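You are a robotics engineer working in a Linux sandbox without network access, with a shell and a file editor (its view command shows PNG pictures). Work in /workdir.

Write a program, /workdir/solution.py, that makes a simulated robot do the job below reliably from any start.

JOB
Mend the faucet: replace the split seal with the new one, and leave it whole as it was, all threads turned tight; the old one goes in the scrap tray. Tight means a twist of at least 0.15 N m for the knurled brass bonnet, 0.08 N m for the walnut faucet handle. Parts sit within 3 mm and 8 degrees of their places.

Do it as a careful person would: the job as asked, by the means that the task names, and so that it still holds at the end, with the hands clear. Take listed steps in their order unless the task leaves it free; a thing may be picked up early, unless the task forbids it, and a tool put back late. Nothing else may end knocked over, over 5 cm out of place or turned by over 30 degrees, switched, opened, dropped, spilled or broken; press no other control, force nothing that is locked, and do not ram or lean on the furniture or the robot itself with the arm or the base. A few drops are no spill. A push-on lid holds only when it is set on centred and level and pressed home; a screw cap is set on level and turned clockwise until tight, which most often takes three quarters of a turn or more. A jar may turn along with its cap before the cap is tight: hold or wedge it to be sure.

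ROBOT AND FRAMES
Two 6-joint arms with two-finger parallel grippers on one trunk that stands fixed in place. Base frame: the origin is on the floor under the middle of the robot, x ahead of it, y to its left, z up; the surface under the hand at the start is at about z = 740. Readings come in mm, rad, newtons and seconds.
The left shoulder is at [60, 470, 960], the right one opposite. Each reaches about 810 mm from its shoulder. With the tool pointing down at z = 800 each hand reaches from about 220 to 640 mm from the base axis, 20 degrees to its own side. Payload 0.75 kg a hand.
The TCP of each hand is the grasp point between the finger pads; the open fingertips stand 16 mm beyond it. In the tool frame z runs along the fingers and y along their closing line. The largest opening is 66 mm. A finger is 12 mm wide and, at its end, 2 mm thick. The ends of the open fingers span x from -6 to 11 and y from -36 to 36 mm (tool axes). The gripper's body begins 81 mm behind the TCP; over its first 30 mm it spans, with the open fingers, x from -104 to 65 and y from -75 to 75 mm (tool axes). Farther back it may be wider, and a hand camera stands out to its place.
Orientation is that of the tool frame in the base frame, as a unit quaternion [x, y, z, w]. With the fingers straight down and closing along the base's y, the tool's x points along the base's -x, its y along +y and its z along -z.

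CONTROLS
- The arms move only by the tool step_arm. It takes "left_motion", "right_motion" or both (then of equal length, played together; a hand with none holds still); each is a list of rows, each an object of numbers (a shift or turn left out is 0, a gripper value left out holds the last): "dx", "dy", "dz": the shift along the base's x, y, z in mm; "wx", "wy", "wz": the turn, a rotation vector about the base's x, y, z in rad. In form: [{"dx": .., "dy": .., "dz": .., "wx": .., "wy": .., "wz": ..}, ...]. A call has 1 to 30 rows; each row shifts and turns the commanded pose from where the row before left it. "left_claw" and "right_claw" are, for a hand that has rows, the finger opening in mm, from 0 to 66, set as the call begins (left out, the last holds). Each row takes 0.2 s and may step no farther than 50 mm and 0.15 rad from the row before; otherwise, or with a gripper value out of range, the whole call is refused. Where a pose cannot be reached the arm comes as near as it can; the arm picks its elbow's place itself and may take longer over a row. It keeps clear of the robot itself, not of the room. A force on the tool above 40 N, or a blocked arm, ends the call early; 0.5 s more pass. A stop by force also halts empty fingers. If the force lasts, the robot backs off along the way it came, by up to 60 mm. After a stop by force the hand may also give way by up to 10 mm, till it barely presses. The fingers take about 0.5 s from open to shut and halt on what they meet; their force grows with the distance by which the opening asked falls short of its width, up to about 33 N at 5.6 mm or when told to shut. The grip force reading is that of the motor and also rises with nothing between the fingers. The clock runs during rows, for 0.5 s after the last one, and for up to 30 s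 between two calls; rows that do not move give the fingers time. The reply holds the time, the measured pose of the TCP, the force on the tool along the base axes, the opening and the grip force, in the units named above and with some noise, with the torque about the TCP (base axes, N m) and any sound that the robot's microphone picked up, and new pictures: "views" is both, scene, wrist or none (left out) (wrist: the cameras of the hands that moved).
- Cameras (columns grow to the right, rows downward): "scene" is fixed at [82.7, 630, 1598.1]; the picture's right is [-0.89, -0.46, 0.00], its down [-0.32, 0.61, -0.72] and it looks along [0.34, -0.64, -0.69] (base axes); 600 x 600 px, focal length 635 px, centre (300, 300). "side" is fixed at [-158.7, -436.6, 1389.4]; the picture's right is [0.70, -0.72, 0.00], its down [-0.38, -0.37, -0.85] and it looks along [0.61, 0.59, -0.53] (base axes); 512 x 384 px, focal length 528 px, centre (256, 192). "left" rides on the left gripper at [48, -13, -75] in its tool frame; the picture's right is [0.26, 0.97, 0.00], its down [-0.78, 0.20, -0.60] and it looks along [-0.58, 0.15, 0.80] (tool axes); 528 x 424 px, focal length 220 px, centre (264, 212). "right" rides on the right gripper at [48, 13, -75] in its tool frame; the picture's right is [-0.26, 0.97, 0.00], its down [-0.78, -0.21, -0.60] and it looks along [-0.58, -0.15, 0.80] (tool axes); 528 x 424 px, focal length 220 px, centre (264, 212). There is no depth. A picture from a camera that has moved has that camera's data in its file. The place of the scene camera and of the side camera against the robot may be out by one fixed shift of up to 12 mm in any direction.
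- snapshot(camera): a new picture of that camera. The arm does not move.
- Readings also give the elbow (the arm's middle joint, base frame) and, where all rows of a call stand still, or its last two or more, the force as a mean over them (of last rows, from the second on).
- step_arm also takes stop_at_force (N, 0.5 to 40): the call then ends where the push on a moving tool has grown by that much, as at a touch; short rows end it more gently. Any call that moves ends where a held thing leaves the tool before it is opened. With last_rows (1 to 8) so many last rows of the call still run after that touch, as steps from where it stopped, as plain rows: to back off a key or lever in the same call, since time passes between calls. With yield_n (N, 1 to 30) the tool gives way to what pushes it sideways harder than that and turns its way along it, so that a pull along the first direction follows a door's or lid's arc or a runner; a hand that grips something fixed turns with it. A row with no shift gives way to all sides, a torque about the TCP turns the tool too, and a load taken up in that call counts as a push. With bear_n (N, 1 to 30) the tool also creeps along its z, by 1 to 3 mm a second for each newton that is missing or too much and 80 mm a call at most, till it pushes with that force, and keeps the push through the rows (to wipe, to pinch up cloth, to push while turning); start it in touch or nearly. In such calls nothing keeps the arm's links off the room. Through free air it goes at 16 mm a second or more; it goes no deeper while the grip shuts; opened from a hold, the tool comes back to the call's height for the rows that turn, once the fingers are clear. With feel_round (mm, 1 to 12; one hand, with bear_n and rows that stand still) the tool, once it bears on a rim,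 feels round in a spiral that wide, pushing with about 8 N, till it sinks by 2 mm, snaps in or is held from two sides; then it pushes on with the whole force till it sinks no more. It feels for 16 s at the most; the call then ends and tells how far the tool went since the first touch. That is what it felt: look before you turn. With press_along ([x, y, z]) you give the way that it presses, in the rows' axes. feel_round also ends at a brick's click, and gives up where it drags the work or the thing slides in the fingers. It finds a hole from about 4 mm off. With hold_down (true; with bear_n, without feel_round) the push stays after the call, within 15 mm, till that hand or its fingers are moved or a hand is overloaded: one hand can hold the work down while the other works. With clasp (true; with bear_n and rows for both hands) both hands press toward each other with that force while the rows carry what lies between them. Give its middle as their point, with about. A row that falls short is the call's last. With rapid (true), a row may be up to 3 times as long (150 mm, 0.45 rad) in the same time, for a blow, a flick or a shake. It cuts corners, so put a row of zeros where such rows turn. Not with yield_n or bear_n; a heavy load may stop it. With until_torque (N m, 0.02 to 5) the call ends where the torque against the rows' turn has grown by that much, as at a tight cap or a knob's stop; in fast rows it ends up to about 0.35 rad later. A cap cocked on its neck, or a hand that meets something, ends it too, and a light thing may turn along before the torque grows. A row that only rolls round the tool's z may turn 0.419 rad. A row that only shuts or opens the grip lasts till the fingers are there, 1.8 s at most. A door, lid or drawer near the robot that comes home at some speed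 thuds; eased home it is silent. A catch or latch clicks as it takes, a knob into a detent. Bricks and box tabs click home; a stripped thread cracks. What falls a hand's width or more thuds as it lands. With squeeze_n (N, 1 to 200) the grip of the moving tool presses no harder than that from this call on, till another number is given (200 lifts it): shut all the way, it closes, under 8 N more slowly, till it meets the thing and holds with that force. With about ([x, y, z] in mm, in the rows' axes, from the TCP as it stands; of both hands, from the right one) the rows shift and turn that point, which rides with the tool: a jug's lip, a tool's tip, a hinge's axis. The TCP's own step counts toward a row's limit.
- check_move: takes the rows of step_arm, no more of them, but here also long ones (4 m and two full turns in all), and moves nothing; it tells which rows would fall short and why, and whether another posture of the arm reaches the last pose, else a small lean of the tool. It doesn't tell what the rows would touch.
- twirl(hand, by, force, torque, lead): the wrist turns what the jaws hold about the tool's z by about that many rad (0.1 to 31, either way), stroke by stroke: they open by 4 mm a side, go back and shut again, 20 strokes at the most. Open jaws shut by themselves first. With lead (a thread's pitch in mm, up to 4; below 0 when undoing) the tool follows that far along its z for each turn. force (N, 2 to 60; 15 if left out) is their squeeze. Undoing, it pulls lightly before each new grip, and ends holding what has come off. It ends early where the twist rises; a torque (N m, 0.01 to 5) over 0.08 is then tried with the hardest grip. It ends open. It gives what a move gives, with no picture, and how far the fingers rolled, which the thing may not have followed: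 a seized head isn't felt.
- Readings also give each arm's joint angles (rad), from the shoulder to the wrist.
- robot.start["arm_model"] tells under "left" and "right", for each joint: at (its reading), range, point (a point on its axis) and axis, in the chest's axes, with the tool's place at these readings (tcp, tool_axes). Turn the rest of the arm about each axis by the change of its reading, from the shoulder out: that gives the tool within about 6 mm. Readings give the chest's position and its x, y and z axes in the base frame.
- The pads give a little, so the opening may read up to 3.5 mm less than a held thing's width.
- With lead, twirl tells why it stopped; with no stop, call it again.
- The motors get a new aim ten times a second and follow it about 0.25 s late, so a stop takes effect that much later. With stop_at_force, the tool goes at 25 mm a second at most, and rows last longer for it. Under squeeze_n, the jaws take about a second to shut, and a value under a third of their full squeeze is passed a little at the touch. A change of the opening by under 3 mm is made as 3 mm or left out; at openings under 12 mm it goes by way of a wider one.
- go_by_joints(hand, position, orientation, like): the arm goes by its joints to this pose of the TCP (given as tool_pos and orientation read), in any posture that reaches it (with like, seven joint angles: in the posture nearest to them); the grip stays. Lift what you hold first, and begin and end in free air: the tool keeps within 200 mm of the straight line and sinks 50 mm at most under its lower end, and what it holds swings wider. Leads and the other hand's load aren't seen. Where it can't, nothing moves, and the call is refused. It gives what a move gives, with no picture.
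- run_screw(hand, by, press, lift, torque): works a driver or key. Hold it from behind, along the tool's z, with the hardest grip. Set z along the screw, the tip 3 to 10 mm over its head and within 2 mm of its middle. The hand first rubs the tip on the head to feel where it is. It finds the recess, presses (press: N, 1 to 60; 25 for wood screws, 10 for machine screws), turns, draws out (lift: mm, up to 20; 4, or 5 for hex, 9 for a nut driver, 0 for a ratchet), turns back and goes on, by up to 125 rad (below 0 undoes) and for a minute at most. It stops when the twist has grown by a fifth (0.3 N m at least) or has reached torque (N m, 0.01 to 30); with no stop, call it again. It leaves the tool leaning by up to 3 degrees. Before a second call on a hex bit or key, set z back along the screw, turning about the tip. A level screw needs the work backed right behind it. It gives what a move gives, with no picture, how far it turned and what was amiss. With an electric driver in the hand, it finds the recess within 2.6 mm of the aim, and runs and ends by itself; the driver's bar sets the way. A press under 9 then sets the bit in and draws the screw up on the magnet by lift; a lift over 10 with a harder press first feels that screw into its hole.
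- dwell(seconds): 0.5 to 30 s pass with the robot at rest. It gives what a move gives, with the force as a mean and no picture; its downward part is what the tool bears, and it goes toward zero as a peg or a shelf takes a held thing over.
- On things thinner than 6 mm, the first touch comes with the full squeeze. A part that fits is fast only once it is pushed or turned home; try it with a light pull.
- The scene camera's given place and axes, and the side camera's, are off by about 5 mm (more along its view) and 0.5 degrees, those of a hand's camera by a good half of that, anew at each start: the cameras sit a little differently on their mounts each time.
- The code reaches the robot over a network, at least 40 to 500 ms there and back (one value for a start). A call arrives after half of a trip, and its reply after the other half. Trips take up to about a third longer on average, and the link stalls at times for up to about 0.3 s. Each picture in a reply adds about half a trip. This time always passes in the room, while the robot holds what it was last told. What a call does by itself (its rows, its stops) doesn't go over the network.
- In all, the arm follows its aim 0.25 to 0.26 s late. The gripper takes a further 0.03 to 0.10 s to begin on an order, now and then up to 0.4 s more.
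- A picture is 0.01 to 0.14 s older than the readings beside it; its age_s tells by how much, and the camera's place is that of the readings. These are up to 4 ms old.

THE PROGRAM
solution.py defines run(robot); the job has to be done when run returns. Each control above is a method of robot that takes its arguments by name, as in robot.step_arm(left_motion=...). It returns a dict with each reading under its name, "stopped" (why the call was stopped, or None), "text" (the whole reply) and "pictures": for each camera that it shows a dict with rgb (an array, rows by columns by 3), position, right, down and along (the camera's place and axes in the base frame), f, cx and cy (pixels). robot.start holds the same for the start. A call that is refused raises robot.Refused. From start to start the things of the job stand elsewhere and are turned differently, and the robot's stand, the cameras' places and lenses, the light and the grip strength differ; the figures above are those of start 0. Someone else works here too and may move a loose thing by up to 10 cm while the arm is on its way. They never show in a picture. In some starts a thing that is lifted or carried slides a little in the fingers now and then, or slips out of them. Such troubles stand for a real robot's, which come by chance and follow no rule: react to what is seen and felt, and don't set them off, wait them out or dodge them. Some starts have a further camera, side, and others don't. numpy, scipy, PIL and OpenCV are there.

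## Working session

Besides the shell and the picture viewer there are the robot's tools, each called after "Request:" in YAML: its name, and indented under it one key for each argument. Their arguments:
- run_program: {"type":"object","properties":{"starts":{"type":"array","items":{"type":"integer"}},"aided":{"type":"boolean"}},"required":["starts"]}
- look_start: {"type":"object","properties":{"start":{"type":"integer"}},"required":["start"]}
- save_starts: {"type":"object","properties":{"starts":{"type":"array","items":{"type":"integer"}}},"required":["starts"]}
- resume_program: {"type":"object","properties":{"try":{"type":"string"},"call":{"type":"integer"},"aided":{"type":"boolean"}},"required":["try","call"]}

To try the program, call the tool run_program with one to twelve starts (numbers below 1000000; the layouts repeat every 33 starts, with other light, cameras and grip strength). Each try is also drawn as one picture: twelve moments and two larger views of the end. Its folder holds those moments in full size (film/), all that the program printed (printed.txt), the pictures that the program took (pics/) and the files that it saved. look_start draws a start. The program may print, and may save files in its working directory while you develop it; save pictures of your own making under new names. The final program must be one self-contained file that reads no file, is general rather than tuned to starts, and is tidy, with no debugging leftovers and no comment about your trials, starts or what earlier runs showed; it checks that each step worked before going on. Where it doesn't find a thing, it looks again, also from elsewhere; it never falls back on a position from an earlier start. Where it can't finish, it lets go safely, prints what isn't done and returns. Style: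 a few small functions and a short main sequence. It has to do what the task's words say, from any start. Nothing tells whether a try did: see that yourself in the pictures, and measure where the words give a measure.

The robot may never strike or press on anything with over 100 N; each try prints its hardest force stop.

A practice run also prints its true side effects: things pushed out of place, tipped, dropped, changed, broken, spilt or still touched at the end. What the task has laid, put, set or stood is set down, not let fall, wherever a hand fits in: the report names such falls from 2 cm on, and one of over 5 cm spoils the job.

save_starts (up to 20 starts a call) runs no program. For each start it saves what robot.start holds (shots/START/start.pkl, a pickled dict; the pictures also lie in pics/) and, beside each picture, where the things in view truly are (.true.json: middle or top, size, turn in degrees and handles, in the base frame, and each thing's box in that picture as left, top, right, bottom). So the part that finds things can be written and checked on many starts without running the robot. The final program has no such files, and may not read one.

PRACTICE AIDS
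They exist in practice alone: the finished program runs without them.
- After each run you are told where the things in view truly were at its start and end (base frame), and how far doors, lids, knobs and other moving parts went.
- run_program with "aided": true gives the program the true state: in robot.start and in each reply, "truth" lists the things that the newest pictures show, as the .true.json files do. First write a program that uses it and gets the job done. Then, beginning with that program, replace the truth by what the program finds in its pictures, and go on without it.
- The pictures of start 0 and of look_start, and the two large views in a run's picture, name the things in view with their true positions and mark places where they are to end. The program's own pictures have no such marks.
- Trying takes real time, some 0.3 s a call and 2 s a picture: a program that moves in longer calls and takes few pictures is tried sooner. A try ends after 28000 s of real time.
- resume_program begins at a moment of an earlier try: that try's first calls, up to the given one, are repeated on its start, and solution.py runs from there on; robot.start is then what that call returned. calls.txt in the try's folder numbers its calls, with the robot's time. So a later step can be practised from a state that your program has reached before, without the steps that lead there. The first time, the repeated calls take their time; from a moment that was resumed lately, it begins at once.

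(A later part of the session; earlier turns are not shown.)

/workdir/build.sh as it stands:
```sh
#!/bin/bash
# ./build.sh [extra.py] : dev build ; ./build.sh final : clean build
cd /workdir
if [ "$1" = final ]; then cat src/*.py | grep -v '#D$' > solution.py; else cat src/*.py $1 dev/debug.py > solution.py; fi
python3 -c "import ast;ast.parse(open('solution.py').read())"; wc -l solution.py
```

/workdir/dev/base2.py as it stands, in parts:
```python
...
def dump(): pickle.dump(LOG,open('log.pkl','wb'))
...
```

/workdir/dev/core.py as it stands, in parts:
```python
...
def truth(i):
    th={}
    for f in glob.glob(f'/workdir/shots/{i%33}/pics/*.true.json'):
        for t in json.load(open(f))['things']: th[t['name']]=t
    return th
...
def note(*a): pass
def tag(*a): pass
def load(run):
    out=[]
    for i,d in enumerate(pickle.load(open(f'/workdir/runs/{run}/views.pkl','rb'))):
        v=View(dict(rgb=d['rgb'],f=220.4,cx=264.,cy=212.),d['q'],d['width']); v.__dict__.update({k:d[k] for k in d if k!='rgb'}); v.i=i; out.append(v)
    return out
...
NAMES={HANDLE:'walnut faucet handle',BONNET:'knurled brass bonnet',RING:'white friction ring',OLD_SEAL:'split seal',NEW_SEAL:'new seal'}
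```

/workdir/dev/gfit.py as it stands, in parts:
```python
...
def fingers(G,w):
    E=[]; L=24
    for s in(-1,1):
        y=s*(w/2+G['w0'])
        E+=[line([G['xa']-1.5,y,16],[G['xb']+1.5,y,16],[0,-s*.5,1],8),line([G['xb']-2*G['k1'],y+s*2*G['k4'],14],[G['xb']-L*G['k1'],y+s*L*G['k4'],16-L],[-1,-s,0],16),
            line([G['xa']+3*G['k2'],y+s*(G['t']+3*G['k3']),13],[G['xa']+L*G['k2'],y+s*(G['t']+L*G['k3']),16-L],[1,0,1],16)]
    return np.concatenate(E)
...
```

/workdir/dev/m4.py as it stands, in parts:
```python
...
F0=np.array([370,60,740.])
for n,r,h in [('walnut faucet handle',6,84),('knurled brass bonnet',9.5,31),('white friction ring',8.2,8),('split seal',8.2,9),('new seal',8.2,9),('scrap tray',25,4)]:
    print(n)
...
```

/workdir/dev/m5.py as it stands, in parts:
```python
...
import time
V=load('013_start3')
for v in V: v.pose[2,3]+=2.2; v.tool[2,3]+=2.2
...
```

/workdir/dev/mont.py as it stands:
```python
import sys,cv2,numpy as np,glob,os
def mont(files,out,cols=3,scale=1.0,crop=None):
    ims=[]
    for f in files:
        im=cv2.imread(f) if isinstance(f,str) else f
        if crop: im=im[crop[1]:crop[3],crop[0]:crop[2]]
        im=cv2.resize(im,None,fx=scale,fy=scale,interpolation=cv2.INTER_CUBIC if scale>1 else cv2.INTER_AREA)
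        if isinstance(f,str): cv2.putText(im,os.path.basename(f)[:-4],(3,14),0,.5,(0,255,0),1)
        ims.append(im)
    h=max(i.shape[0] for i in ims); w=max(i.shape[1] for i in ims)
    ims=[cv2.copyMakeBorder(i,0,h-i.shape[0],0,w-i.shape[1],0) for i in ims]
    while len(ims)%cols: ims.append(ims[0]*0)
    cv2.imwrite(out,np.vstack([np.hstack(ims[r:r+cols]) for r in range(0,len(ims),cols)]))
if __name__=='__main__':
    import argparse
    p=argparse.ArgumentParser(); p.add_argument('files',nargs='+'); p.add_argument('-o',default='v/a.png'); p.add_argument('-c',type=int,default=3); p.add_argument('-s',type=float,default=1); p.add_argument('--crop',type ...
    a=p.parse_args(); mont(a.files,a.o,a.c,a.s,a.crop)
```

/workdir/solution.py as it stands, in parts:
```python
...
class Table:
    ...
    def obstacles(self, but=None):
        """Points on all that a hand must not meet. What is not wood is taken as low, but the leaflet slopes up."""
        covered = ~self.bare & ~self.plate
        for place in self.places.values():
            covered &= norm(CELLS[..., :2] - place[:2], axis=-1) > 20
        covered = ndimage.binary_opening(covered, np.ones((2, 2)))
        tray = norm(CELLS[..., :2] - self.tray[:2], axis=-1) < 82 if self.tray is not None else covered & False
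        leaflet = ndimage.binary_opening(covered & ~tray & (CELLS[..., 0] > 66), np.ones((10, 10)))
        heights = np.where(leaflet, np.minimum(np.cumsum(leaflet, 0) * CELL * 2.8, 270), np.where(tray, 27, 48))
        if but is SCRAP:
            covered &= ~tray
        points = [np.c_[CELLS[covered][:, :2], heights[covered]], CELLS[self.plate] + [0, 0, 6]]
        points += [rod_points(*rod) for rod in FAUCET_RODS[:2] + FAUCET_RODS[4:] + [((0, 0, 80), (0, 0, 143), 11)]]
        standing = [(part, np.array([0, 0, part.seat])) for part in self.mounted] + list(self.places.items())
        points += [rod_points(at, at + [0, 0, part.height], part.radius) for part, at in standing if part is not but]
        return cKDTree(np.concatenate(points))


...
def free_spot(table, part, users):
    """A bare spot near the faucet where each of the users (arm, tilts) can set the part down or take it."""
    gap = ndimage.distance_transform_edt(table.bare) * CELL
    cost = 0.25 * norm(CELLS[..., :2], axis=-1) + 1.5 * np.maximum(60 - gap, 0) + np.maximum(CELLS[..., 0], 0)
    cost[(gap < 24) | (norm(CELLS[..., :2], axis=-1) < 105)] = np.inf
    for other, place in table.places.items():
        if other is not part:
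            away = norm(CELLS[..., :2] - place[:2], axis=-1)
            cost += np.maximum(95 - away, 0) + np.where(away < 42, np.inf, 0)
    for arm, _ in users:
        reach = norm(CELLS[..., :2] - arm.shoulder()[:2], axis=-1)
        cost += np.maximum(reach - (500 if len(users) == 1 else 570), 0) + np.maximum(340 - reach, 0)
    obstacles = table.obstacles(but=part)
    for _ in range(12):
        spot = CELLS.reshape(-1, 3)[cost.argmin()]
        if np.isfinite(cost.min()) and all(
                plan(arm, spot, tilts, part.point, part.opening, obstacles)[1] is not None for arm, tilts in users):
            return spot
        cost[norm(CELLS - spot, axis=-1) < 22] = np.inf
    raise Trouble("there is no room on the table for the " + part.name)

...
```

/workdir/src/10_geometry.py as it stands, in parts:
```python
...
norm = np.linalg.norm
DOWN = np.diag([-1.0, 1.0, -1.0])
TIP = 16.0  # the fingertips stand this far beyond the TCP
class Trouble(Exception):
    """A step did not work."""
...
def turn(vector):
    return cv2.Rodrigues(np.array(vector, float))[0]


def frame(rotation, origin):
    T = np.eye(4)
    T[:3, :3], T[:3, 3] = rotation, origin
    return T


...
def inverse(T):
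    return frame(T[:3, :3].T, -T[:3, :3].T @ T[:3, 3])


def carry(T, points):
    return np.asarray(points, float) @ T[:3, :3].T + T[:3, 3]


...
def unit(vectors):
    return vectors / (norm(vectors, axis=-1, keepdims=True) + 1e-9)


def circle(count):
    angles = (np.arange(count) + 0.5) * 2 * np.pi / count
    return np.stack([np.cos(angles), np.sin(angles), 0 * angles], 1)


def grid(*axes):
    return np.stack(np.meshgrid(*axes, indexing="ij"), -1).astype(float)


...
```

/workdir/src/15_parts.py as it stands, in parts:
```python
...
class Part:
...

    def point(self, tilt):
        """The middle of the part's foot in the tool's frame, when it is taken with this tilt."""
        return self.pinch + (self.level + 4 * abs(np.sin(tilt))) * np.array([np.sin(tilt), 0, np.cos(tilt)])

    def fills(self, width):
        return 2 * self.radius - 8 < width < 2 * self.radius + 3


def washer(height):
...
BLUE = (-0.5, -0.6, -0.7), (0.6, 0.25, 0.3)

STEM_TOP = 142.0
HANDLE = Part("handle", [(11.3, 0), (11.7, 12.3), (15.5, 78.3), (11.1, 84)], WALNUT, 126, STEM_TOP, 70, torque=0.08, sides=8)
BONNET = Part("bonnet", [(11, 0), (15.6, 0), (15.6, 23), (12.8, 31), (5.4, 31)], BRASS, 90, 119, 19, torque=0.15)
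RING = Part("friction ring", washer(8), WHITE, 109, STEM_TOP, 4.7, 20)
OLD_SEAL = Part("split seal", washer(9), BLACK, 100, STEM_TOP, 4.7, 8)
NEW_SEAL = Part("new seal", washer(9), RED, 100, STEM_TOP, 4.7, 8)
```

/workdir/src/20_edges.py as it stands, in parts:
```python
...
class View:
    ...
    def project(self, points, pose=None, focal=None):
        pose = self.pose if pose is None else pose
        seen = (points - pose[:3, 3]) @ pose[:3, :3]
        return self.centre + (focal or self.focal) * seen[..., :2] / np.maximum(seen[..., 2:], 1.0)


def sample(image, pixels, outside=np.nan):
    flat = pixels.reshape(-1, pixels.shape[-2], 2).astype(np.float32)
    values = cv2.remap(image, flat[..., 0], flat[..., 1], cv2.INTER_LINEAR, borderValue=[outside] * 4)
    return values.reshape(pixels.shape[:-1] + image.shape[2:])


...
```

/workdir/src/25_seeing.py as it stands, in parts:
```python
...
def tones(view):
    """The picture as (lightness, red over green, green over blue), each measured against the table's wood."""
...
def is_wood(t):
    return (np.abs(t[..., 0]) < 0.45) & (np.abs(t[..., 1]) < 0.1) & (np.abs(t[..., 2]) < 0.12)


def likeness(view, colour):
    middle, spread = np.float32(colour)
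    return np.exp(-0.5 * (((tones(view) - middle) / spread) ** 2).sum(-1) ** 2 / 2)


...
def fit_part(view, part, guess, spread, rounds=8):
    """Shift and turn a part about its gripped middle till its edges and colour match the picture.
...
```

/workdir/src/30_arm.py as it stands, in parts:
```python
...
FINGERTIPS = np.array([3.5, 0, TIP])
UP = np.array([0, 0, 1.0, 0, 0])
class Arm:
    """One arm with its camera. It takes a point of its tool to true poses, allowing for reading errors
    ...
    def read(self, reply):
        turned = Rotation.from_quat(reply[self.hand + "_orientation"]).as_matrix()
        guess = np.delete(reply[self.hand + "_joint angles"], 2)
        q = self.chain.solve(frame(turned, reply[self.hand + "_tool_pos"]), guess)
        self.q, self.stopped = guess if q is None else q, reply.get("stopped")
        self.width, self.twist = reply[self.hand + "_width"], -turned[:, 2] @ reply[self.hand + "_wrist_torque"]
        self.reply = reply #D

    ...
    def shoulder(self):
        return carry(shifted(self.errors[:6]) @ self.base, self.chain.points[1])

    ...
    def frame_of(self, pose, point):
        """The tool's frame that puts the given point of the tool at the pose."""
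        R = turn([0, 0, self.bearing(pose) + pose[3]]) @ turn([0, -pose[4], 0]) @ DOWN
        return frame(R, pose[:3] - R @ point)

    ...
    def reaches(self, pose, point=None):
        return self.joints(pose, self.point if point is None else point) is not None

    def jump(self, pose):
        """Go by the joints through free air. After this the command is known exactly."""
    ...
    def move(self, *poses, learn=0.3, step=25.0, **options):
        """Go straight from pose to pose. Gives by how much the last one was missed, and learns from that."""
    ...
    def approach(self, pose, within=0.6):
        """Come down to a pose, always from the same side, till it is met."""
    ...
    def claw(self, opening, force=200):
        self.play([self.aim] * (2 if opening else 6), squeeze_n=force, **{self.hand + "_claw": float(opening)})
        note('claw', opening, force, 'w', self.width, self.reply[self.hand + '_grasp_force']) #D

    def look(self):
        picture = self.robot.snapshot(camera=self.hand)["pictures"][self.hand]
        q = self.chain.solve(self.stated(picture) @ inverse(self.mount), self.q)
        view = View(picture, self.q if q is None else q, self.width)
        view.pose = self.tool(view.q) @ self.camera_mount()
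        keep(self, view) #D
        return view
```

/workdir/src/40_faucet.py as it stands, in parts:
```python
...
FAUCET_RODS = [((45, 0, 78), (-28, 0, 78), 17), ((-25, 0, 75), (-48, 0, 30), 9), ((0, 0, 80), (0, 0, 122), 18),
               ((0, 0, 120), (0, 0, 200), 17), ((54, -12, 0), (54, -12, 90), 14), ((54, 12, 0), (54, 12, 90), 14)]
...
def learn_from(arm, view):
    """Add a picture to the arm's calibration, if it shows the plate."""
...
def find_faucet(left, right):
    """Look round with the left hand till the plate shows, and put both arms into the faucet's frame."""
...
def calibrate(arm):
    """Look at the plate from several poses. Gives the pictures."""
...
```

```bash
cd /workdir && python3 - <<'EOF'
p='/workdir/src/15_parts.py'; s=open(p).read()
s=s.replace('''    def point(self, tilt):
        """The middle of the part's foot in the tool's frame, when it is taken with this tilt."""
        return self.pinch + (self.level + 4 * abs(np.sin(tilt))) * np.array([np.sin(tilt), 0, np.cos(tilt)])
''','''    def point(self, tilt):
        """The middle of the part's foot in the tool's frame, when it is taken with this tilt."""
        return self.pinch + (self.level + 4 * abs(np.sin(tilt))) * np.array([np.sin(tilt), 0, np.cos(tilt)])

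    def spread(self, aside, up=0.0, lean=0.0):
        """How far a fit may shift and turn the part."""
        return np.array([aside, aside, up, lean, lean, 0.3 * (self.sides < 24)])
''')
s=s.replace("STEM_TOP = 142.0","STEM_TOP, PITCH, THREAD = 142.0, 1.6, 5.0").replace("109, STEM_TOP, 4.7, 20","109, STEM_TOP, 5.0, 20")
open(p,'w').write(s)
EOF
cat > src/50_table.py <<'EOF'


# ---------------------------------------------------------------- the table

CELL = 4.0
CELLS = grid(np.arange(-330, 261, CELL), np.arange(-520, 441, CELL), [0])[:, :, 0]
PLATE = (abs(CELLS[..., 0] - 5) < 62) & (abs(CELLS[..., 1]) < 52) | (abs(CELLS[..., 0]) < 19) & (abs(CELLS[..., 1]) < 74)
TRAY_HALF, TRAY_FLOOR, TRAY_RIM = np.array([60, 45]), 4.0, 26.0
SURE = 0.24  # the least score of a fit that is believed
# Boxes (low corner, high corner, widens with the opening) that cover a hand, in the tool's frame.
HAND_BOXES = [((-7, -4, -5), (12, 4, TIP), 1), ((-18, -18, -50), (27, 18, -5), 1), ((-18, -38, -81), (20, 38, -50), 1),
              ((-28, -75, -112), (24, 75, -81), 0), ((-42, -40, -230), (42, 40, -112), 0),
              ((-105, -25, -135), (-28, 25, -88), 0), ((20, -28, -92), (62, 28, -62), 0)]


def hand_points(width):
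    points = []
    for low, high, widens in HAND_BOXES:
        spread = np.array([0, widens * width / 2, 0])
        sides = [np.linspace(a, b, int((b - a) / 13) + 2) for a, b in zip(low - spread, high + spread)]
        points.append(grid(*sides).reshape(-1, 3))
    return np.concatenate(points)


def rod_points(a, b, radius):
    way = unit(np.subtract(b, a))
    first = unit(np.cross(way, [0.1, 1, 0.1]))
    ring = circle(10) @ np.array([first, np.cross(way, first), way]) * radius
    return (np.linspace(a, b, int(norm(np.subtract(b, a)) / 7) + 2)[:, None] + ring).reshape(-1, 3)


def near(place, radius):
    return norm(CELLS[..., :2] - place[:2], axis=-1) < radius


def from_above(view, image, height):
    """The picture laid onto the cells of the table, at a height over them."""
    return sample(image.astype(np.float32), view.project(CELLS + [0, 0, height]), 0)


def mean_round(cells, outer, inner=-1):
    distance = norm(grid(*[np.arange(-9, 10) * CELL] * 2), axis=-1)
    ring = ((distance <= outer) & (distance > inner)).astype(np.float32)
    return cv2.filter2D(cells, -1, ring / ring.sum())


def traces(view, part):
    """How much each cell looks as if the part stood on it."""
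    like, around = likeness(view, part.colour), (part.radius + 17, part.radius + 8)
    low, high = [from_above(view, like, share * part.height) for share in (0.4, 0.9)]
    wood = mean_round(from_above(view, is_wood(tones(view)), 0.4 * part.height), *around)
    inside = np.minimum(mean_round(low, part.radius - 1), mean_round(high, part.radius - 1))
    return inside * (1 - mean_round(high, *around)) * (0.3 + 0.7 * wood)


def find_tray(views):
    """The frame of the tray's floor, or None."""
    blue = np.mean([from_above(v, likeness(v, BLUE) - 0.5 * is_wood(tones(v)), 18) for v in views], 0)
    around, best = grid(*[np.arange(-20, 21) * CELL] * 2, [0])[:, :, 0], (0.3, None)
    for angle in np.radians(range(0, 180, 6)):
        beyond = (np.abs(around @ turn([0, 0, angle]))[..., :2] - TRAY_HALF).max(-1)
        shape = (beyond < 0) - 0.5 * ((beyond > 2) & (beyond < 12))
        score = cv2.filter2D(blue, -1, (shape / (beyond < 0).sum()).astype(np.float32))
        if score.max() > best[0]:
            best = (score.max(), frame(turn([0, 0, angle]), CELLS.reshape(-1, 3)[score.argmax()] + [0, 0, TRAY_FLOOR]))
    note('tray', best[0], best[1] is not None and best[1][:2, 3], 'truly', true_at('scrap tray')) #D
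    return best[1]


class Table:
    """What is known of the table: bare wood, the tray, the loose parts, and the parts on the stem with their heights."""

    def __init__(self):
        self.bare, self.tray, self.places = np.zeros(PLATE.shape, bool), None, {}
        self.stem = {part: part.seat for part in (OLD_SEAL, RING, BONNET, HANDLE)}

    def add(self, views):
        for view in views:
            self.bare |= ndimage.binary_opening(from_above(view, is_wood(tones(view)), 0) > 0.5, np.ones((3, 3))) & ~PLATE
        return views

    def tray_cells(self, margin):
        if self.tray is None:
            return np.zeros(PLATE.shape, bool)
        return (np.abs(carry(inverse(self.tray), CELLS)[..., :2]) < TRAY_HALF + margin).all(-1)

    def find(self, views, part):
        """Look for a loose part in these pictures, first where it was, and note its place. Gives that, or None."""
        maps = [traces(view, part) for view in views]
        total = np.sum(maps, 0) * (ndimage.binary_dilation(self.bare, iterations=8) | PLATE | self.tray_cells(0))
        guesses = [self.places.pop(part)] if part in self.places else []
        for _ in range(3):
            if total.max() > 0.08:
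                guesses.append(CELLS.reshape(-1, 3)[total.argmax()])
                total[near(guesses[-1], 25)] = 0
        for guess in guesses:
            cells = near(guess, 8)
            floor = TRAY_FLOOR if self.tray_cells(-8)[cells].any() else 0
            view = views[np.argmax([m[cells].sum() for m in maps])]
            score, T = fit_part(view, part, frame(np.eye(3), [*guess[:2], floor]), part.spread(4))
            note('find', part.name, 'guess', guess[:2], 'score', score, T[:3, 3], 'truly', true_at(part)) #D
            if score > SURE:
                self.places[part] = T[:3, 3]
                return T[:3, 3]
        return None

    def obstacles(self, but=None):
        """Points on all that a hand must not meet. What is not wood is taken as low, but the leaflet slopes up."""
        covered = ~self.bare & ~PLATE & ~self.tray_cells(16)
        for place in self.places.values():
            covered &= ~near(place, 22)
        covered = ndimage.binary_opening(covered, np.ones((2, 2)))
        leaflet = ndimage.binary_opening(covered & (CELLS[..., 0] > 66), np.ones((10, 10)))
        heights = np.where(leaflet, np.minimum(np.cumsum(leaflet, 0) * CELL * 2.8, 270), 30)
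        points = [np.c_[CELLS[covered][:, :2], heights[covered]], CELLS[PLATE] + [0, 0, 6]]
        points += [CELLS[self.tray_cells(2) & ~self.tray_cells(-6)] + [0, 0, z] for z in (TRAY_RIM / 2, TRAY_RIM)]
        points += [rod_points(*rod) for rod in FAUCET_RODS[:2] + FAUCET_RODS[4:] + [((0, 0, 80), (0, 0, STEM_TOP), 11)]]
        standing = [(part, np.array([0, 0, z])) for part, z in self.stem.items()] + list(self.places.items())
        points += [rod_points(at, at + [0, 0, part.height], part.radius) for part, at in standing if part is not but]
        return cKDTree(np.concatenate(points))


def plan(arm, place, tilts, point_at, width, obstacles):
    """The easiest pose that brings the tool's point_at(tilt) to a place from above, or None."""
    best, hand = (np.inf, None), hand_points(width)
    for tilt in tilts:
        for yaw in sorted(np.linspace(-2.8, 2.8, 17), key=abs):
            cost = 25 * abs(tilt) + 2 * abs(yaw)
            if cost >= best[0]:
                break
            poses = [np.r_[place, yaw, tilt] + rise * UP for rise in (0, 50)]
            points = np.concatenate([carry(arm.frame_of(pose, point_at(tilt)), hand) for pose in poses])
            gap = min(obstacles.query(points, distance_upper_bound=25)[0].min(), 25)
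            cost += 1.5 * (25 - gap)
            if gap > 6 and cost < best[0] and all(arm.reaches(pose + aside, point_at(tilt)) for pose in poses
                                                  for aside in [np.r_[turn([0, 0, arm.bearing(pose)])[:2, 0] * 5, 0, 0, 0]]):
                best = (cost, poses[0])
    return best[1]


def free_spot(table, part, users):
    """A bare spot near the faucet where each of the users (arm, tilts) can set the part down or take it."""
    gap = ndimage.distance_transform_edt(table.bare & ~table.tray_cells(4)) * CELL
    cost = 0.25 * norm(CELLS, axis=-1) + 1.5 * np.maximum(60 - gap, 0) + np.maximum(CELLS[..., 0], 0)
    cost[(gap < 24) | near(np.zeros(2), 105)] = np.inf
    for place in table.places.values():
        away = norm(CELLS - place, axis=-1)
        cost += np.maximum(95 - away, 0) + np.where(away < 42, np.inf, 0)
    for arm, _ in users:
        reach = norm(CELLS[..., :2] - arm.shoulder()[:2], axis=-1)
        cost += np.maximum(reach - (500 if users[0][0] is users[-1][0] else 570), 0) + np.maximum(340 - reach, 0)
    obstacles = table.obstacles()
    for _ in range(16):
        spot = CELLS.reshape(-1, 3)[cost.argmin()]
        if np.isfinite(cost.min()) and all(
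                plan(arm, spot, tilts, part.point, part.opening, obstacles) is not None for arm, tilts in users):
            return spot
        cost[near(spot, 22)] = np.inf
    raise Trouble("there is no room on the table for the " + part.name)
EOF
cat > src/60_handling.py <<'EOF'


# ---------------------------------------------------------------- getting about

ANY_TILT = (0, 0.12, -0.12, 0.25, -0.25, 0.38, -0.38, 0.5)


class Job:
    """Both arms, the one of them that is at work, and the table."""

    def __init__(self, robot):
        self.left, self.right, self.table = Arm(robot, "left"), Arm(robot, "right"), Table()
        self.arm = self.left

    def other(self, arm):
        return self.right if arm is self.left else self.left


def within_reach(arm, pose):
    """The pose, drawn back toward the shoulder and unturned as far as it has to be."""
    pose = np.array(pose, float)
    for _ in range(30):
        if arm.reaches(pose):
            break
        way = arm.shoulder()[:2] - pose[:2]
        pose[:2] += 8 * unit(way) * np.sign(norm(way) - 380)
        pose[3:] *= 0.95
    return pose


def travel(job, pose):
    """Go to a pose by way of a height that clears the faucet."""
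    arm, here = job.arm, job.arm.pose(job.arm.goal)
    height = max([STEM_TOP] + [z + part.height for part, z in job.table.stem.items()]) + 18
    way = [pose]
    if norm((pose - here)[:2]) > 25 or abs(pose[3] - here[3]) > 0.5 or arm.unsure:
        rise = [here + min(max(height - here[2], 0), 50) * UP]
        ends = [within_reach(arm, p + max(height - p[2], 0) * UP) for p in (here, pose)]
        way = [p for p in rise if arm.reaches(p)] + ends + way
        if arm.unsure:
            arm.move(*way[:-2], learn=0)
            arm.jump(way[-3])
            way = way[-2:]
    arm.move(*way)


def rest(job):
    arm = job.arm
    arm.point = FINGERTIPS
    travel(job, np.r_[arm.shoulder()[:2] + [200, -70 * arm.side], 300, 0, 0])


def use(job, arm):
    """Hand the work to an arm. The other one gets out of its way."""
    if job.arm is not arm:
        rest(job)
        job.arm = arm
    if arm.finger_view is None:
        tag('survey') #D
        job.table.add(calibrate(arm))


def seek(job, name, find):
    """Look from one place after another till find(pictures) gives something."""
    tag('seek ' + name) #D
    for arm in [job.arm] if job.arm.held else [job.arm, job.other(job.arm)]:
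        use(job, arm)
        for reach, bearing, yaw in ((380, 1.1, 0), (260, 1.3, 0), (330, 0.5, 0), (500, 1.1, 1.6), (500, 0.6, -1.6), (300, -0.2, 0)):
            place = arm.shoulder() + turn([0, 0, -bearing * arm.side]) @ [reach, 0, 20]
            travel(job, within_reach(arm, [*place, yaw * arm.side, 0]))
            found = find(job.table.add([arm.look()]))
            if found is not None:
                return found
    raise Trouble("the %s is nowhere to be seen" % name)


# ---------------------------------------------------------------- taking and leaving

def grip(arm, part, foot):
    """Shut the fingers on a part whose foot is at this place, and work with that foot from now on."""
    arm.point, arm.upright = carry(inverse(arm.tool(arm.q)), foot) * [1, 0, 1], arm.pose()[4]
    arm.claw(0, part.force)
    if not part.fills(arm.width):
        raise Trouble("the fingers missed the " + part.name)


def check_hold(arm, view):
    """See how the part sits in the fingers. Tells whether it has shifted, and then works with its new foot."""
    part, tool = arm.held, arm.tool(view.q)
    guess = tool @ frame(DOWN @ turn([0, arm.upright, 0]), arm.point)
    stay = fit_part(view, part, guess, part.spread(1, 1.5, 0.02) * [1, 0.4, 1, 1, 1, 1])
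    moved = fit_part(view, part, guess, part.spread(3, 4, 0.2) * [1, 0.15, 1, 0.1, 1, 1])
    for _n, (_s, _T) in (('stay', stay), ('moved', moved)): _D = inverse(guess) @ _T; note('hold', part.name, _n, _s, _D[:3, 3], 'lean', np.degrees(np.arctan2(_D[0, 2], _D[2, 2])), 'at', _T[:3, 3], 'truly', true_at(part)) #D
    if not part.fills(arm.width) or max(stay[0], moved[0]) < 0.6 * SURE:
        raise Trouble("the %s does not show in the fingers" % part.name)
    if moved[0] < 1.12 * stay[0]:
        return False
    note('SHIFTED') #D
    T = inverse(tool) @ moved[1]
    arm.point, arm.upright = T[:3, 3] * [1, 0, 1], np.arctan2(-T[0, 2], -T[2, 2])
    return True


def let_go(arm, part):
    """Open the fingers and lift them off the part."""
    arm.claw(part.opening)
    arm.held = None
    arm.move(within_reach(arm, arm.pose(arm.goal) + 48 * UP), learn=0.3 * (not arm.unsure))


def sight(job, part, allowed):
    """See where the part stands. It may be no farther than allowed from where it was thought to be."""
    was = job.table.places[part]
    place = job.table.find(job.table.add([job.arm.look()]), part)
    if place is None or norm(place - was) > allowed:
        raise Trouble("the %s is not where it was" % part.name)
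    return place


def pick_up(job, part, choices):
    """Take a part from the table, with the first of the choices (arm, tilts) that gets at it."""
    table = job.table
    if part not in table.places:
        seek(job, part.name, lambda views: table.find(views, part))
    for arm, tilts in choices:
        if arm is job.right and arm.finger_view is None:
            use(job, arm)
        pose = plan(arm, table.places[part], tilts, part.point, part.opening, table.obstacles(but=part))
        if pose is not None:
            break
    else:
        del table.places[part]
        raise Trouble("no hand gets at the " + part.name)
    use(job, arm)
    tag('pick ' + part.name) #D
    arm.claw(part.opening)
    arm.point = part.point(pose[4])
    travel(job, pose + 50 * UP)
    pose[:3] = sight(job, part, 15)
    arm.approach(pose, 1.0)
    grip(arm, part, sight(job, part, 3.5))
    arm.held = part
    table.bare |= near(table.places.pop(part), 26) & ~PLATE
    arm.move(arm.pose(arm.goal) + 30 * UP)
    check_hold(arm, arm.look())


def lower(job, place, tilts, still_free):
    """Set the held part down at a place, after still_free(picture) has had a last look at it."""
    arm, part = job.arm, job.arm.held
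    pose = plan(arm, place, tilts, lambda _: arm.point, part.opening, job.table.obstacles())
    if pose is None:
        raise Trouble("the %s hand cannot set the %s down there" % (arm.hand, part.name))
    for height in (110, 30):
        travel(job, within_reach(arm, pose + height * UP))
        view = arm.look()
        if not still_free(view):
            raise Trouble("the place for the %s has changed" % part.name)
        upright = arm.upright
        if check_hold(arm, view) and abs(arm.upright - upright) > 0.07:
            raise Trouble("the %s has turned in the fingers" % part.name)
    pose[2] += part.radius * abs(np.sin(pose[4] - arm.upright))
    arm.move(pose + 9 * UP, learn=0.6, step=8)
    arm.move(pose - 1.5 * UP, learn=0, step=3)
    note('set', part.name, arm.pose(), 'truly', true_at(part)) #D
    let_go(arm, part)
    job.table.places[part] = place
    return job.table.find([arm.look()], part)


def set_down(job, next_user):
    """Stand the held part on the table, where the next user (arm, tilts) can take it."""
    arm, table, part = job.arm, job.table, job.arm.held
    tag('set ' + part.name) #D
    spot = free_spot(table, part, [(arm, [arm.upright]), next_user])

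    def still_free(view):
        share = from_above(view, is_wood(tones(view)), 0)[near(spot, 18)].mean()
        note('free', share) #D
        if share < 0.8 and arm.pose()[2] > 80:
            table.bare &= ~near(spot, 26)
            return False
        return True
    lower(job, spot, [arm.upright], still_free)


def fetch(job, part, arm, tilts):
    """Get a part into this hand at one of the tilts, by way of the table if it has to change hands or grip."""
    for _ in range(3):
        if part in job.table.stem:
            take_off(job, part)
        elif job.arm.held is not part:
            pick_up(job, part, [(arm, tilts), (arm, ANY_TILT), (job.other(arm), ANY_TILT)])
        if job.arm is arm and min(tilts) - 0.04 < arm.upright < max(tilts) + 0.04:
            return
        set_down(job, (arm, tilts))
    raise Trouble("the %s does not come into the %s hand" % (part.name, arm.hand))


# ---------------------------------------------------------------- on the stem

def stance(arm, part):
    """The least tilt at which the hand can work a part on the stem, and how far it can then turn it each way."""
    for tilt, span in [(0, 1.6), (0.07, 1.3), (0.14, 1.1), (0.21, 1.0), (0.28, 0.9), (0.35, 0.8)]:
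        poses = [(3, -3, STEM_TOP + 22, 0, tilt)] + [(0, 0, part.seat + 18, yaw, tilt) for yaw in (-span, span) if part.torque]
        if all(arm.reaches(pose, part.point(tilt)) for pose in poses):
            return tilt, span
    raise Trouble("the faucet is out of reach")


def on_stem(view, part):
    """The height at which the picture shows a part on the stem, or None."""
    fits = [fit_part(view, part, frame(np.eye(3), [0, 0, z]), part.spread(0.6, 2.5, 0.02 if z == part.seat else 0.12))
            for z in np.arange(part.seat, part.entry - 1, 7.0)]
    score, T = max(fits, key=lambda fit: fit[0])
    note('on stem', part.name, np.array([f[0] * 100 for f in fits]), T[:3, 3], 'truly', true_at(part)) #D
    return T[2, 3] if score > SURE else None


def slide(arm, end):
    """Take the held part along the stem to a height, with a wiggle where it sticks. Gives the height reached."""
    pose = np.r_[0, 0, arm.pose()[2], 0, arm.upright]
    for pose[2] in np.linspace(pose[2], end, int(abs(end - pose[2]) / 5.5) + 2)[1:]:
        if abs(arm.move(pose, learn=np.array([0.4, 0.4, 0]), step=3)[2]) > 3.5:
            note('WIGGLE') #D
            round_about = [pose + np.r_[1.2 * c[:2], 0, 0.25 * c[0], 0] for c in circle(6)]
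            if abs(arm.move(*round_about, pose, learn=0)[2]) > 3.5:
                break
    return arm.pose()[2]


def unscrew(arm, part, height, tilt, span):
    """Turn a part back, stroke by stroke, till it comes up with the hand."""
    for _ in range(int(18 / span)):
        arm.point = part.point(tilt)
        arm.move((0, 0, height + 6, -span, tilt), (0, 0, height, -span, tilt), learn=0.4)
        grip(arm, part, (0, 0, height))
        height = min(height + PITCH * span / np.pi, part.seat + THREAD)
        if arm.move((0, 0, height, span, tilt), (0, 0, height + 11, span, tilt), learn=0)[2] < 5:
            return
        arm.move((0, 0, height + 1, span, tilt), learn=0)
        arm.claw(part.opening)
    raise Trouble("the %s does not come loose" % part.name)


def tighten(arm, part):
    """Screw the held part down, stroke by stroke, till the wrist feels more than the twist that it needs."""
    tilt, span = arm.upright, stance(arm, part)[1]
    tag('screw ' + part.name) #D
    for _ in range(int(18 / span)):
        height = arm.pose()[2]
        arm.move((0, 0, height - 2.5, -span, tilt), learn=0, until_torque=part.torque)
        for _ in range(8 if arm.stopped else 0):
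            pose = np.r_[0, 0, arm.pose()[2], arm.pose(arm.goal)[3] - 0.07, tilt]
            if not arm.reaches(pose):
                break
            arm.move(pose, learn=0)
            if -arm.twist > part.torque + 0.14:
                return
        height = arm.pose()[2]
        arm.claw(part.opening)
        arm.move((0, 0, height + 6, span, tilt), (0, 0, height, span, tilt), learn=0.4)
        grip(arm, part, (0, 0, height))
    raise Trouble("the %s does not get tight" % part.name)


def take_off(job, part):
    """Take the topmost part off the stem."""
    arm, table = job.left, job.table
    use(job, arm)
    tag('take ' + part.name) #D
    tilt, span = stance(arm, part)
    note('stance', tilt, span) #D
    arm.claw(part.opening)
    arm.point = part.point(tilt)
    travel(job, np.array([0, 0, min(table.stem[part] + 45, STEM_TOP + 22), 0, tilt]))
    view = arm.look()
    learn_from(arm, view)
    height = on_stem(view, part)
    if height is None:
        del table.stem[part]
        raise Trouble("the %s is not on the stem" % part.name)
    height = part.seat if height < part.seat + 2.5 else height
    if part.torque:
        arm.move((0, 0, height + 6, 0, tilt))
        unscrew(arm, part, height, tilt, span)
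    else:
        arm.approach(np.array([0, 0, height, 0, tilt]))
        arm.look() #D
        grip(arm, part, (0, 0, height))
    if slide(arm, STEM_TOP + 12) < STEM_TOP + 4 or not part.fills(arm.width):
        raise Trouble("the %s sticks on the stem" % part.name)
    arm.held = part
    del table.stem[part]
    check_hold(arm, arm.look())


def put_on(job, part):
    """Bring the held part over the stem and slide it down."""
    arm = job.left
    tag('put ' + part.name) #D
    travel(job, np.array([0, 0, STEM_TOP + 16, 0, arm.upright]))
    view = arm.look()
    learn_from(arm, view)
    if not check_hold(arm, view):
        arm.approach(np.array([0, 0, part.entry + 4, 0, arm.upright]))
        if not check_hold(arm, arm.look()):
            seat = part.seat + THREAD * bool(part.torque)
            if slide(arm, seat - 2) < seat + 4:
                arm.held, job.table.stem[part] = None, seat
                return
            arm.look() #D
            slide(arm, STEM_TOP + 12)
            check_hold(arm, arm.look())
            raise Trouble("the %s does not go down the stem" % part.name)
    raise Trouble("the %s has shifted in the fingers" % part.name)
EOF
cat > src/70_main.py <<'EOF'


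# ---------------------------------------------------------------- the steps of the job

def survey(job):
    """Find the faucet, the tray and the new seal."""
    tag('survey') #D
    job.right.jump([250, -400, 304, 0, 0])
    job.left.jump([280, 170, 324, 0.3, 0])
    first = find_faucet(job.left, job.right)
    views = job.table.add(calibrate(job.left) + [first])
    job.table.tray = find_tray(views)
    job.table.find(views, NEW_SEAL)


def mounting_tilts(job, part):
    tilt = stance(job.left, part)[0]
    return [tilt] if part.torque else [tilt, tilt + 0.1, tilt + 0.2]


def park(job, part):
    """Take a part off the faucet and stand it on the table."""
    if part in job.table.stem:
        take_off(job, part)
    if job.arm.held is part:
        set_down(job, (job.left, mounting_tilts(job, part)))


def discard(job, part):
    """Take a part off the faucet and lay it in the tray."""
    table = job.table
    if table.tray is None:
        table.tray = seek(job, "tray", find_tray)
    place, obstacles = table.tray[:3, 3], table.obstacles(but=part)
    arm = job.left if plan(job.left, place, ANY_TILT, part.point, part.opening, obstacles) is not None else job.right
    fetch(job, part, arm, ANY_TILT)
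    tag('discard') #D

    def still_there(view):
        table.tray = find_tray([view])
        return table.tray is not None and norm(table.tray[:3, 3] - place) < 14
    seen = lower(job, place, ANY_TILT, still_there)
    if seen is None or not table.tray_cells(-4)[near(seen, 5)].all():
        raise Trouble("the %s does not show in the tray" % part.name)


def mount(job, part):
    """Put a part on the faucet, turn it tight if it has a thread, and see that it sits at its place."""
    arm = job.left
    fetch(job, part, arm, mounting_tilts(job, part))
    put_on(job, part)
    if part.torque:
        tighten(arm, part)
    let_go(arm, part)
    tag('on ' + part.name) #D
    height = on_stem(arm.look(), part)
    if height is None or height > part.seat + 2.5:
        raise Trouble("the %s does not sit at its place" % part.name)
    job.table.stem[part] = part.seat


def regroup(job):
    """After a step went wrong: note a part that has slipped out, and free the fingers if they hold none."""
    arm = job.arm
    if arm.held and not arm.held.fills(arm.width):
        arm.held = None
    if not arm.held:
        arm.claw(max(arm.width + 12, 38) if arm.width < 36 else arm.width)
        arm.move(within_reach(arm, arm.pose(arm.goal) + 30 * UP), learn=0)


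def persist(job, step, part, tries=6):
    for _ in range(tries):
        try:
            return step(job, part)
        except Trouble as trouble:
            print("Trying again:", trouble)
            note('TROUBLE', trouble, 'truly', true_at(part)) #D
            regroup(job)
    raise Trouble("giving up on the " + part.name)


STEPS = [(park, HANDLE), (park, BONNET), (park, RING), (discard, OLD_SEAL),
         (mount, NEW_SEAL), (mount, RING), (mount, BONNET), (mount, HANDLE)]


def run(robot):
    job = Job(robot)
    survey(job)
    for step, part in STEPS:
        persist(job, step, part)
    rest(job)
    print("The faucet is mended.")
EOF
cat > dev/debug.py <<'EOF'


import pickle as _pk, time as _tm, traceback as _tb
np.set_printoptions(precision=1, suppress=True, linewidth=250)
_NOTES, _VIEWS, TRUTH, _STATE = [], [], {}, {'calls': 0, 'tag': '', 'F0': None, 'time': 0}
_NAMES = {HANDLE: 'walnut faucet handle', BONNET: 'knurled brass bonnet', RING: 'white friction ring', OLD_SEAL: 'split seal', NEW_SEAL: 'new seal'}
def true_at(part):
    t = TRUTH.get(_NAMES.get(part, part))
    if t is None or _STATE['F0'] is None: return None
    return str(np.r_[t['centre'][:2], t['foot_top_z'][0]] - _STATE['F0']) + ('' if not t['tilt'] else ' tilt %s' % t['tilt']) + ('' if t['call'] >= _STATE['calls'] - 1 else ' (old)')
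def note(*a):
    _NOTES.append('%d ' % _STATE['calls'] + ' '.join(('%.2f' % x if isinstance(x, (float, np.floating)) else str(x)) for x in a))
def tag(t):
    _STATE['tag'] = t; note('##', t, 't=%.0f' % _STATE['time'])
def keep(arm, view):
    note('view', len(_VIEWS), _STATE['tag'])
    _VIEWS.append(dict(view=view, tag=_STATE['tag'], hand=arm.hand, tool=arm.tool(view.q), truth=dict(TRUTH), call=_STATE['calls'], F0=_STATE['F0'], point=np.array(arm.point), upright=arm.upright, held=arm.held and arm.held.name, focal=view.focal))
class Proxy:
    def __init__(s, robot):
        s._r, s.start, s.Refused = robot, robot.start, robot.Refused; s._see(robot.start)
    def _see(s, r):
        _STATE['time'] = r.get('time_s', _STATE['time'])
        for t in r.get('truth') or []:
            old = TRUTH.get(t['name'])
            if old and 'centre' in t and t['name'] in ('scrap tray', 'peg board') and norm(np.subtract(old['centre'], t['centre'])) > 2: note('MOVED', t['name'], old['centre'], t['centre'])
            TRUTH[t['name']] = dict(t, call=_STATE['calls'])
        if _STATE['F0'] is None and _NAMES[HANDLE] in TRUTH: _STATE['F0'] = np.array([*TRUTH[_NAMES[HANDLE]]['centre'][:2], 740])
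        heard = [l for l in r.get('text', '').split('\n') if 'sound' in l or 'hear' in l]
        if heard: note('SOUND', heard)
    def __getattr__(s, name):
        def call(**kw):
            r = getattr(s._r, name)(**kw); _STATE['calls'] += 1; s._see(r); return r
        return call
_run = run
def run(robot):
    t0 = _tm.process_time()
    try: _run(Proxy(robot))
    except Exception: note(_tb.format_exc()); print(_tb.format_exc()[-600:])
    tag('end')
    open('notes.txt', 'w').write('\n'.join(_NOTES) + '\n')
    for v in _VIEWS:
        w = v.pop('view'); v.update(rgb=w.rgb.astype('u1'), pose=w.pose, q=w.q, width=w.width); w.rgb = w.tones = None
    _pk.dump(_VIEWS, open('views.pkl', 'wb'))
    print('cpu %.0f s, %d views' % (_tm.process_time() - t0, len(_VIEWS)))
EOF
python3 - <<'EOF'
p='/workdir/dev/core.py'; s=open(p).read()
s=s.replace("def tag(*a): pass","def tag(*a): pass\ndef true_at(*a): pass\ndef keep(*a): pass")
open(p,'w').write(s)
EOF
./build.sh; df -h /workdir | tail -1; free -m; du -sh runs
```

```text
1225 solution.py
/dev/vda        252G  2.3G   79G   3% /
               total        used        free      shared  buff/cache   available
Mem:            3984         278        3774          13         112        3706
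Swap:              0           0           0
667M	runs
```

```bash
cd /workdir && cat > dev/t1.py <<'EOF'
import core,time
from core import *
core.note=lambda *a: print(*a)
V=load('013_start3')
for v in V: v.pose[2,3]+=2.2; v.tool[2,3]+=2.2
F0=np.array([370,60,740.])
t=Table(); t0=time.time(); t.add(V[:8]); print(time.time()-t0)
t.tray=find_tray(V[:8]); print(time.time()-t0, truth(3)['scrap tray']['centre']-F0)
t.find(V[:8],NEW_SEAL); print(time.time()-t0, truth(3)['new seal']['centre']-F0)
for p in (HANDLE,BONNET,RING,OLD_SEAL): t.find(V[:8],p)
for v in V[8:]:
    if v.tag.startswith(('stands','pick')):
        part=[p for p in NAMES if v.tag.endswith(p.name)][0]; t.places.pop(part,0)
        print('--',v.i,v.tag,v.truth[NAMES[part]]['centre']-F0); t.add([v]); t.find([v],part)
    if v.hand=='right': find_tray([v])
im=np.dstack([t.bare*200,t.tray_cells(0)*255,PLATE*255]).astype('u1')[::-1,::-1]
cv2.imwrite('v/a.png',cv2.resize(im,None,fx=3,fy=3,interpolation=0))
EOF
python3 dev/t1.py
```

```text
0.09289693832397461
tray 0.4040243 [  -2. -232.] truly None
0.2933218479156494 [   1. -233.   13.]
find new seal guess [-90. -96.] score 0.6726338463994366 [-91.38 -97.47   0.  ] truly None
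0.8179335594177246 [-91. -97.   4.]
find handle guess [-186.  112.] score 0.140338720854686 [-187.86  104.01    0.  ] truly None
find handle guess [-186.   84.] score 0.1407837578880382 [-184.93   80.05    0.  ] truly None
find handle guess [-182.  140.] score 0.14068772331582724 [-188.22  133.95    0.  ] truly None
find bonnet guess [ 26. -40.] score 0.4514861942787601 [ 19.8  -42.91   0.  ] truly None
find friction ring guess [-2. 60.] score 0.5346077139148154 [-1.05 57.    0.  ] truly None
find split seal guess [78. -8.] score 0.5207501745915311 [73.16 -9.08  0.  ] truly None
-- 13 stands handle [-113.   -2.   42.]
find handle guess [-106.   -8.] score 0.4217691964141842 [-113.58   -1.5     0.  ] truly None
-- 19 stands bonnet [-79. 102.  15.]
find bonnet guess [-78. 100.] score 0.5650573278843591 [-78.68 101.68   0.  ] truly None
-- 26 stands friction ring [  3. 156.   4.]
find friction ring guess [  2. 156.] score 0.7105493877009412 [  3.1  155.96   0.  ] truly None
-- 33 stands split seal [-140. -141.    4.]
find split seal guess [-142. -144.] score 0.6310447940753926 [-140.32 -140.73    0.  ] truly None
tray 0.3 False truly None
tray 0.8777112 [   2. -236.] truly None
tray 0.9715769 [   2. -236.] truly None
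tray 0.3 False truly None
tray 0.8371254 [   6. -232.] truly None
tray 0.95871276 [   6. -236.] truly None
tray 0.9531402 [   2. -232.] truly None
-- 41 pick split seal [-140. -141.    4.]
find split seal guess [-142. -140.] score 0.623319179912856 [-140.22 -141.24    0.  ] truly None
tray 0.47073805 [   6. -224.] truly None
-- 42 pick split seal [-140. -141.    4.]
find split seal guess [-142. -140.] score 0.6525106255745983 [-140.72 -141.33    0.  ] truly None
tray 0.47359788 [  30. -216.] truly None
tray 0.35640198 [  10. -228.] truly None
tray 0.6140187 [   2. -236.] truly None
tray 0.45260334 [  10. -240.] truly None
-- 46 stands split seal [   2. -231.    8.]
find split seal guess [ 118. -224.] score 0.28567750069869385 [ 125.61 -223.52    0.  ] truly None
tray 0.72714907 [   6. -236.] truly None
-- 47 pick new seal [-91. -97.   4.]
find new seal guess [-90. -96.] score 0.7656782337621423 [-91.84 -96.61   0.  ] truly None
-- 48 pick new seal [-91. -97.   4.]
find new seal guess [-94. -96.] score 0.7417930273446735 [-91.97 -96.53   0.  ] truly None
-- 54 pick friction ring [  3. 156.   4.]
find friction ring guess [  2. 156.] score 0.6967414294246007 [  3.38 156.17   0.  ] truly None
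-- 55 pick friction ring [  3. 156.   4.]
find friction ring guess [  6. 156.] score 0.655400667030253 [  2.82 156.07   0.  ] truly None
-- 61 pick bonnet [-79. 102.  15.]
find bonnet guess [-78. 104.] score 0.5880438015199679 [-78.61 102.29   0.  ] truly None
-- 62 pick bonnet [-79. 102.  15.]
find bonnet guess [-78.  96.] score 0.6159150491482005 [-78.5  102.11   0.  ] truly None
-- 68 pick handle [-113.   -2.   42.]
find handle guess [-106.   -8.] score 0.4028534907124921 [-113.38   -1.76    0.  ] truly None
-- 69 pick handle [-113.   -2.   42.]
find handle guess [-194.  -32.] score 0.15491384861328664 [-190.54  -28.31    0.  ] truly None
find handle guess [-186.    0.] score 0.1294082633645915 [-190.52   -7.96    0.  ] truly None
find handle guess [-142.  -32.] score 0.21759651737044805 [-141.06  -36.35    0.  ] truly None
```

```bash
cd /workdir && cat > dev/t2.py <<'EOF'
from core import *
V=load('013_start3'); ims=[]
for i,c in ((46,BLACK),(69,WALNUT),(13,WALNUT),(19,BRASS)):
    v=V[i]; ims+=[v.rgb[...,::-1].astype('u1'),np.dstack([likeness(v,BLUE)*255,is_wood(tones(v))*120,likeness(v,c)*255]).astype('u1')]
mont(ims,'v/b.png',4,.8)
EOF
python3 dev/t2.py
```

```text
(no output)
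```

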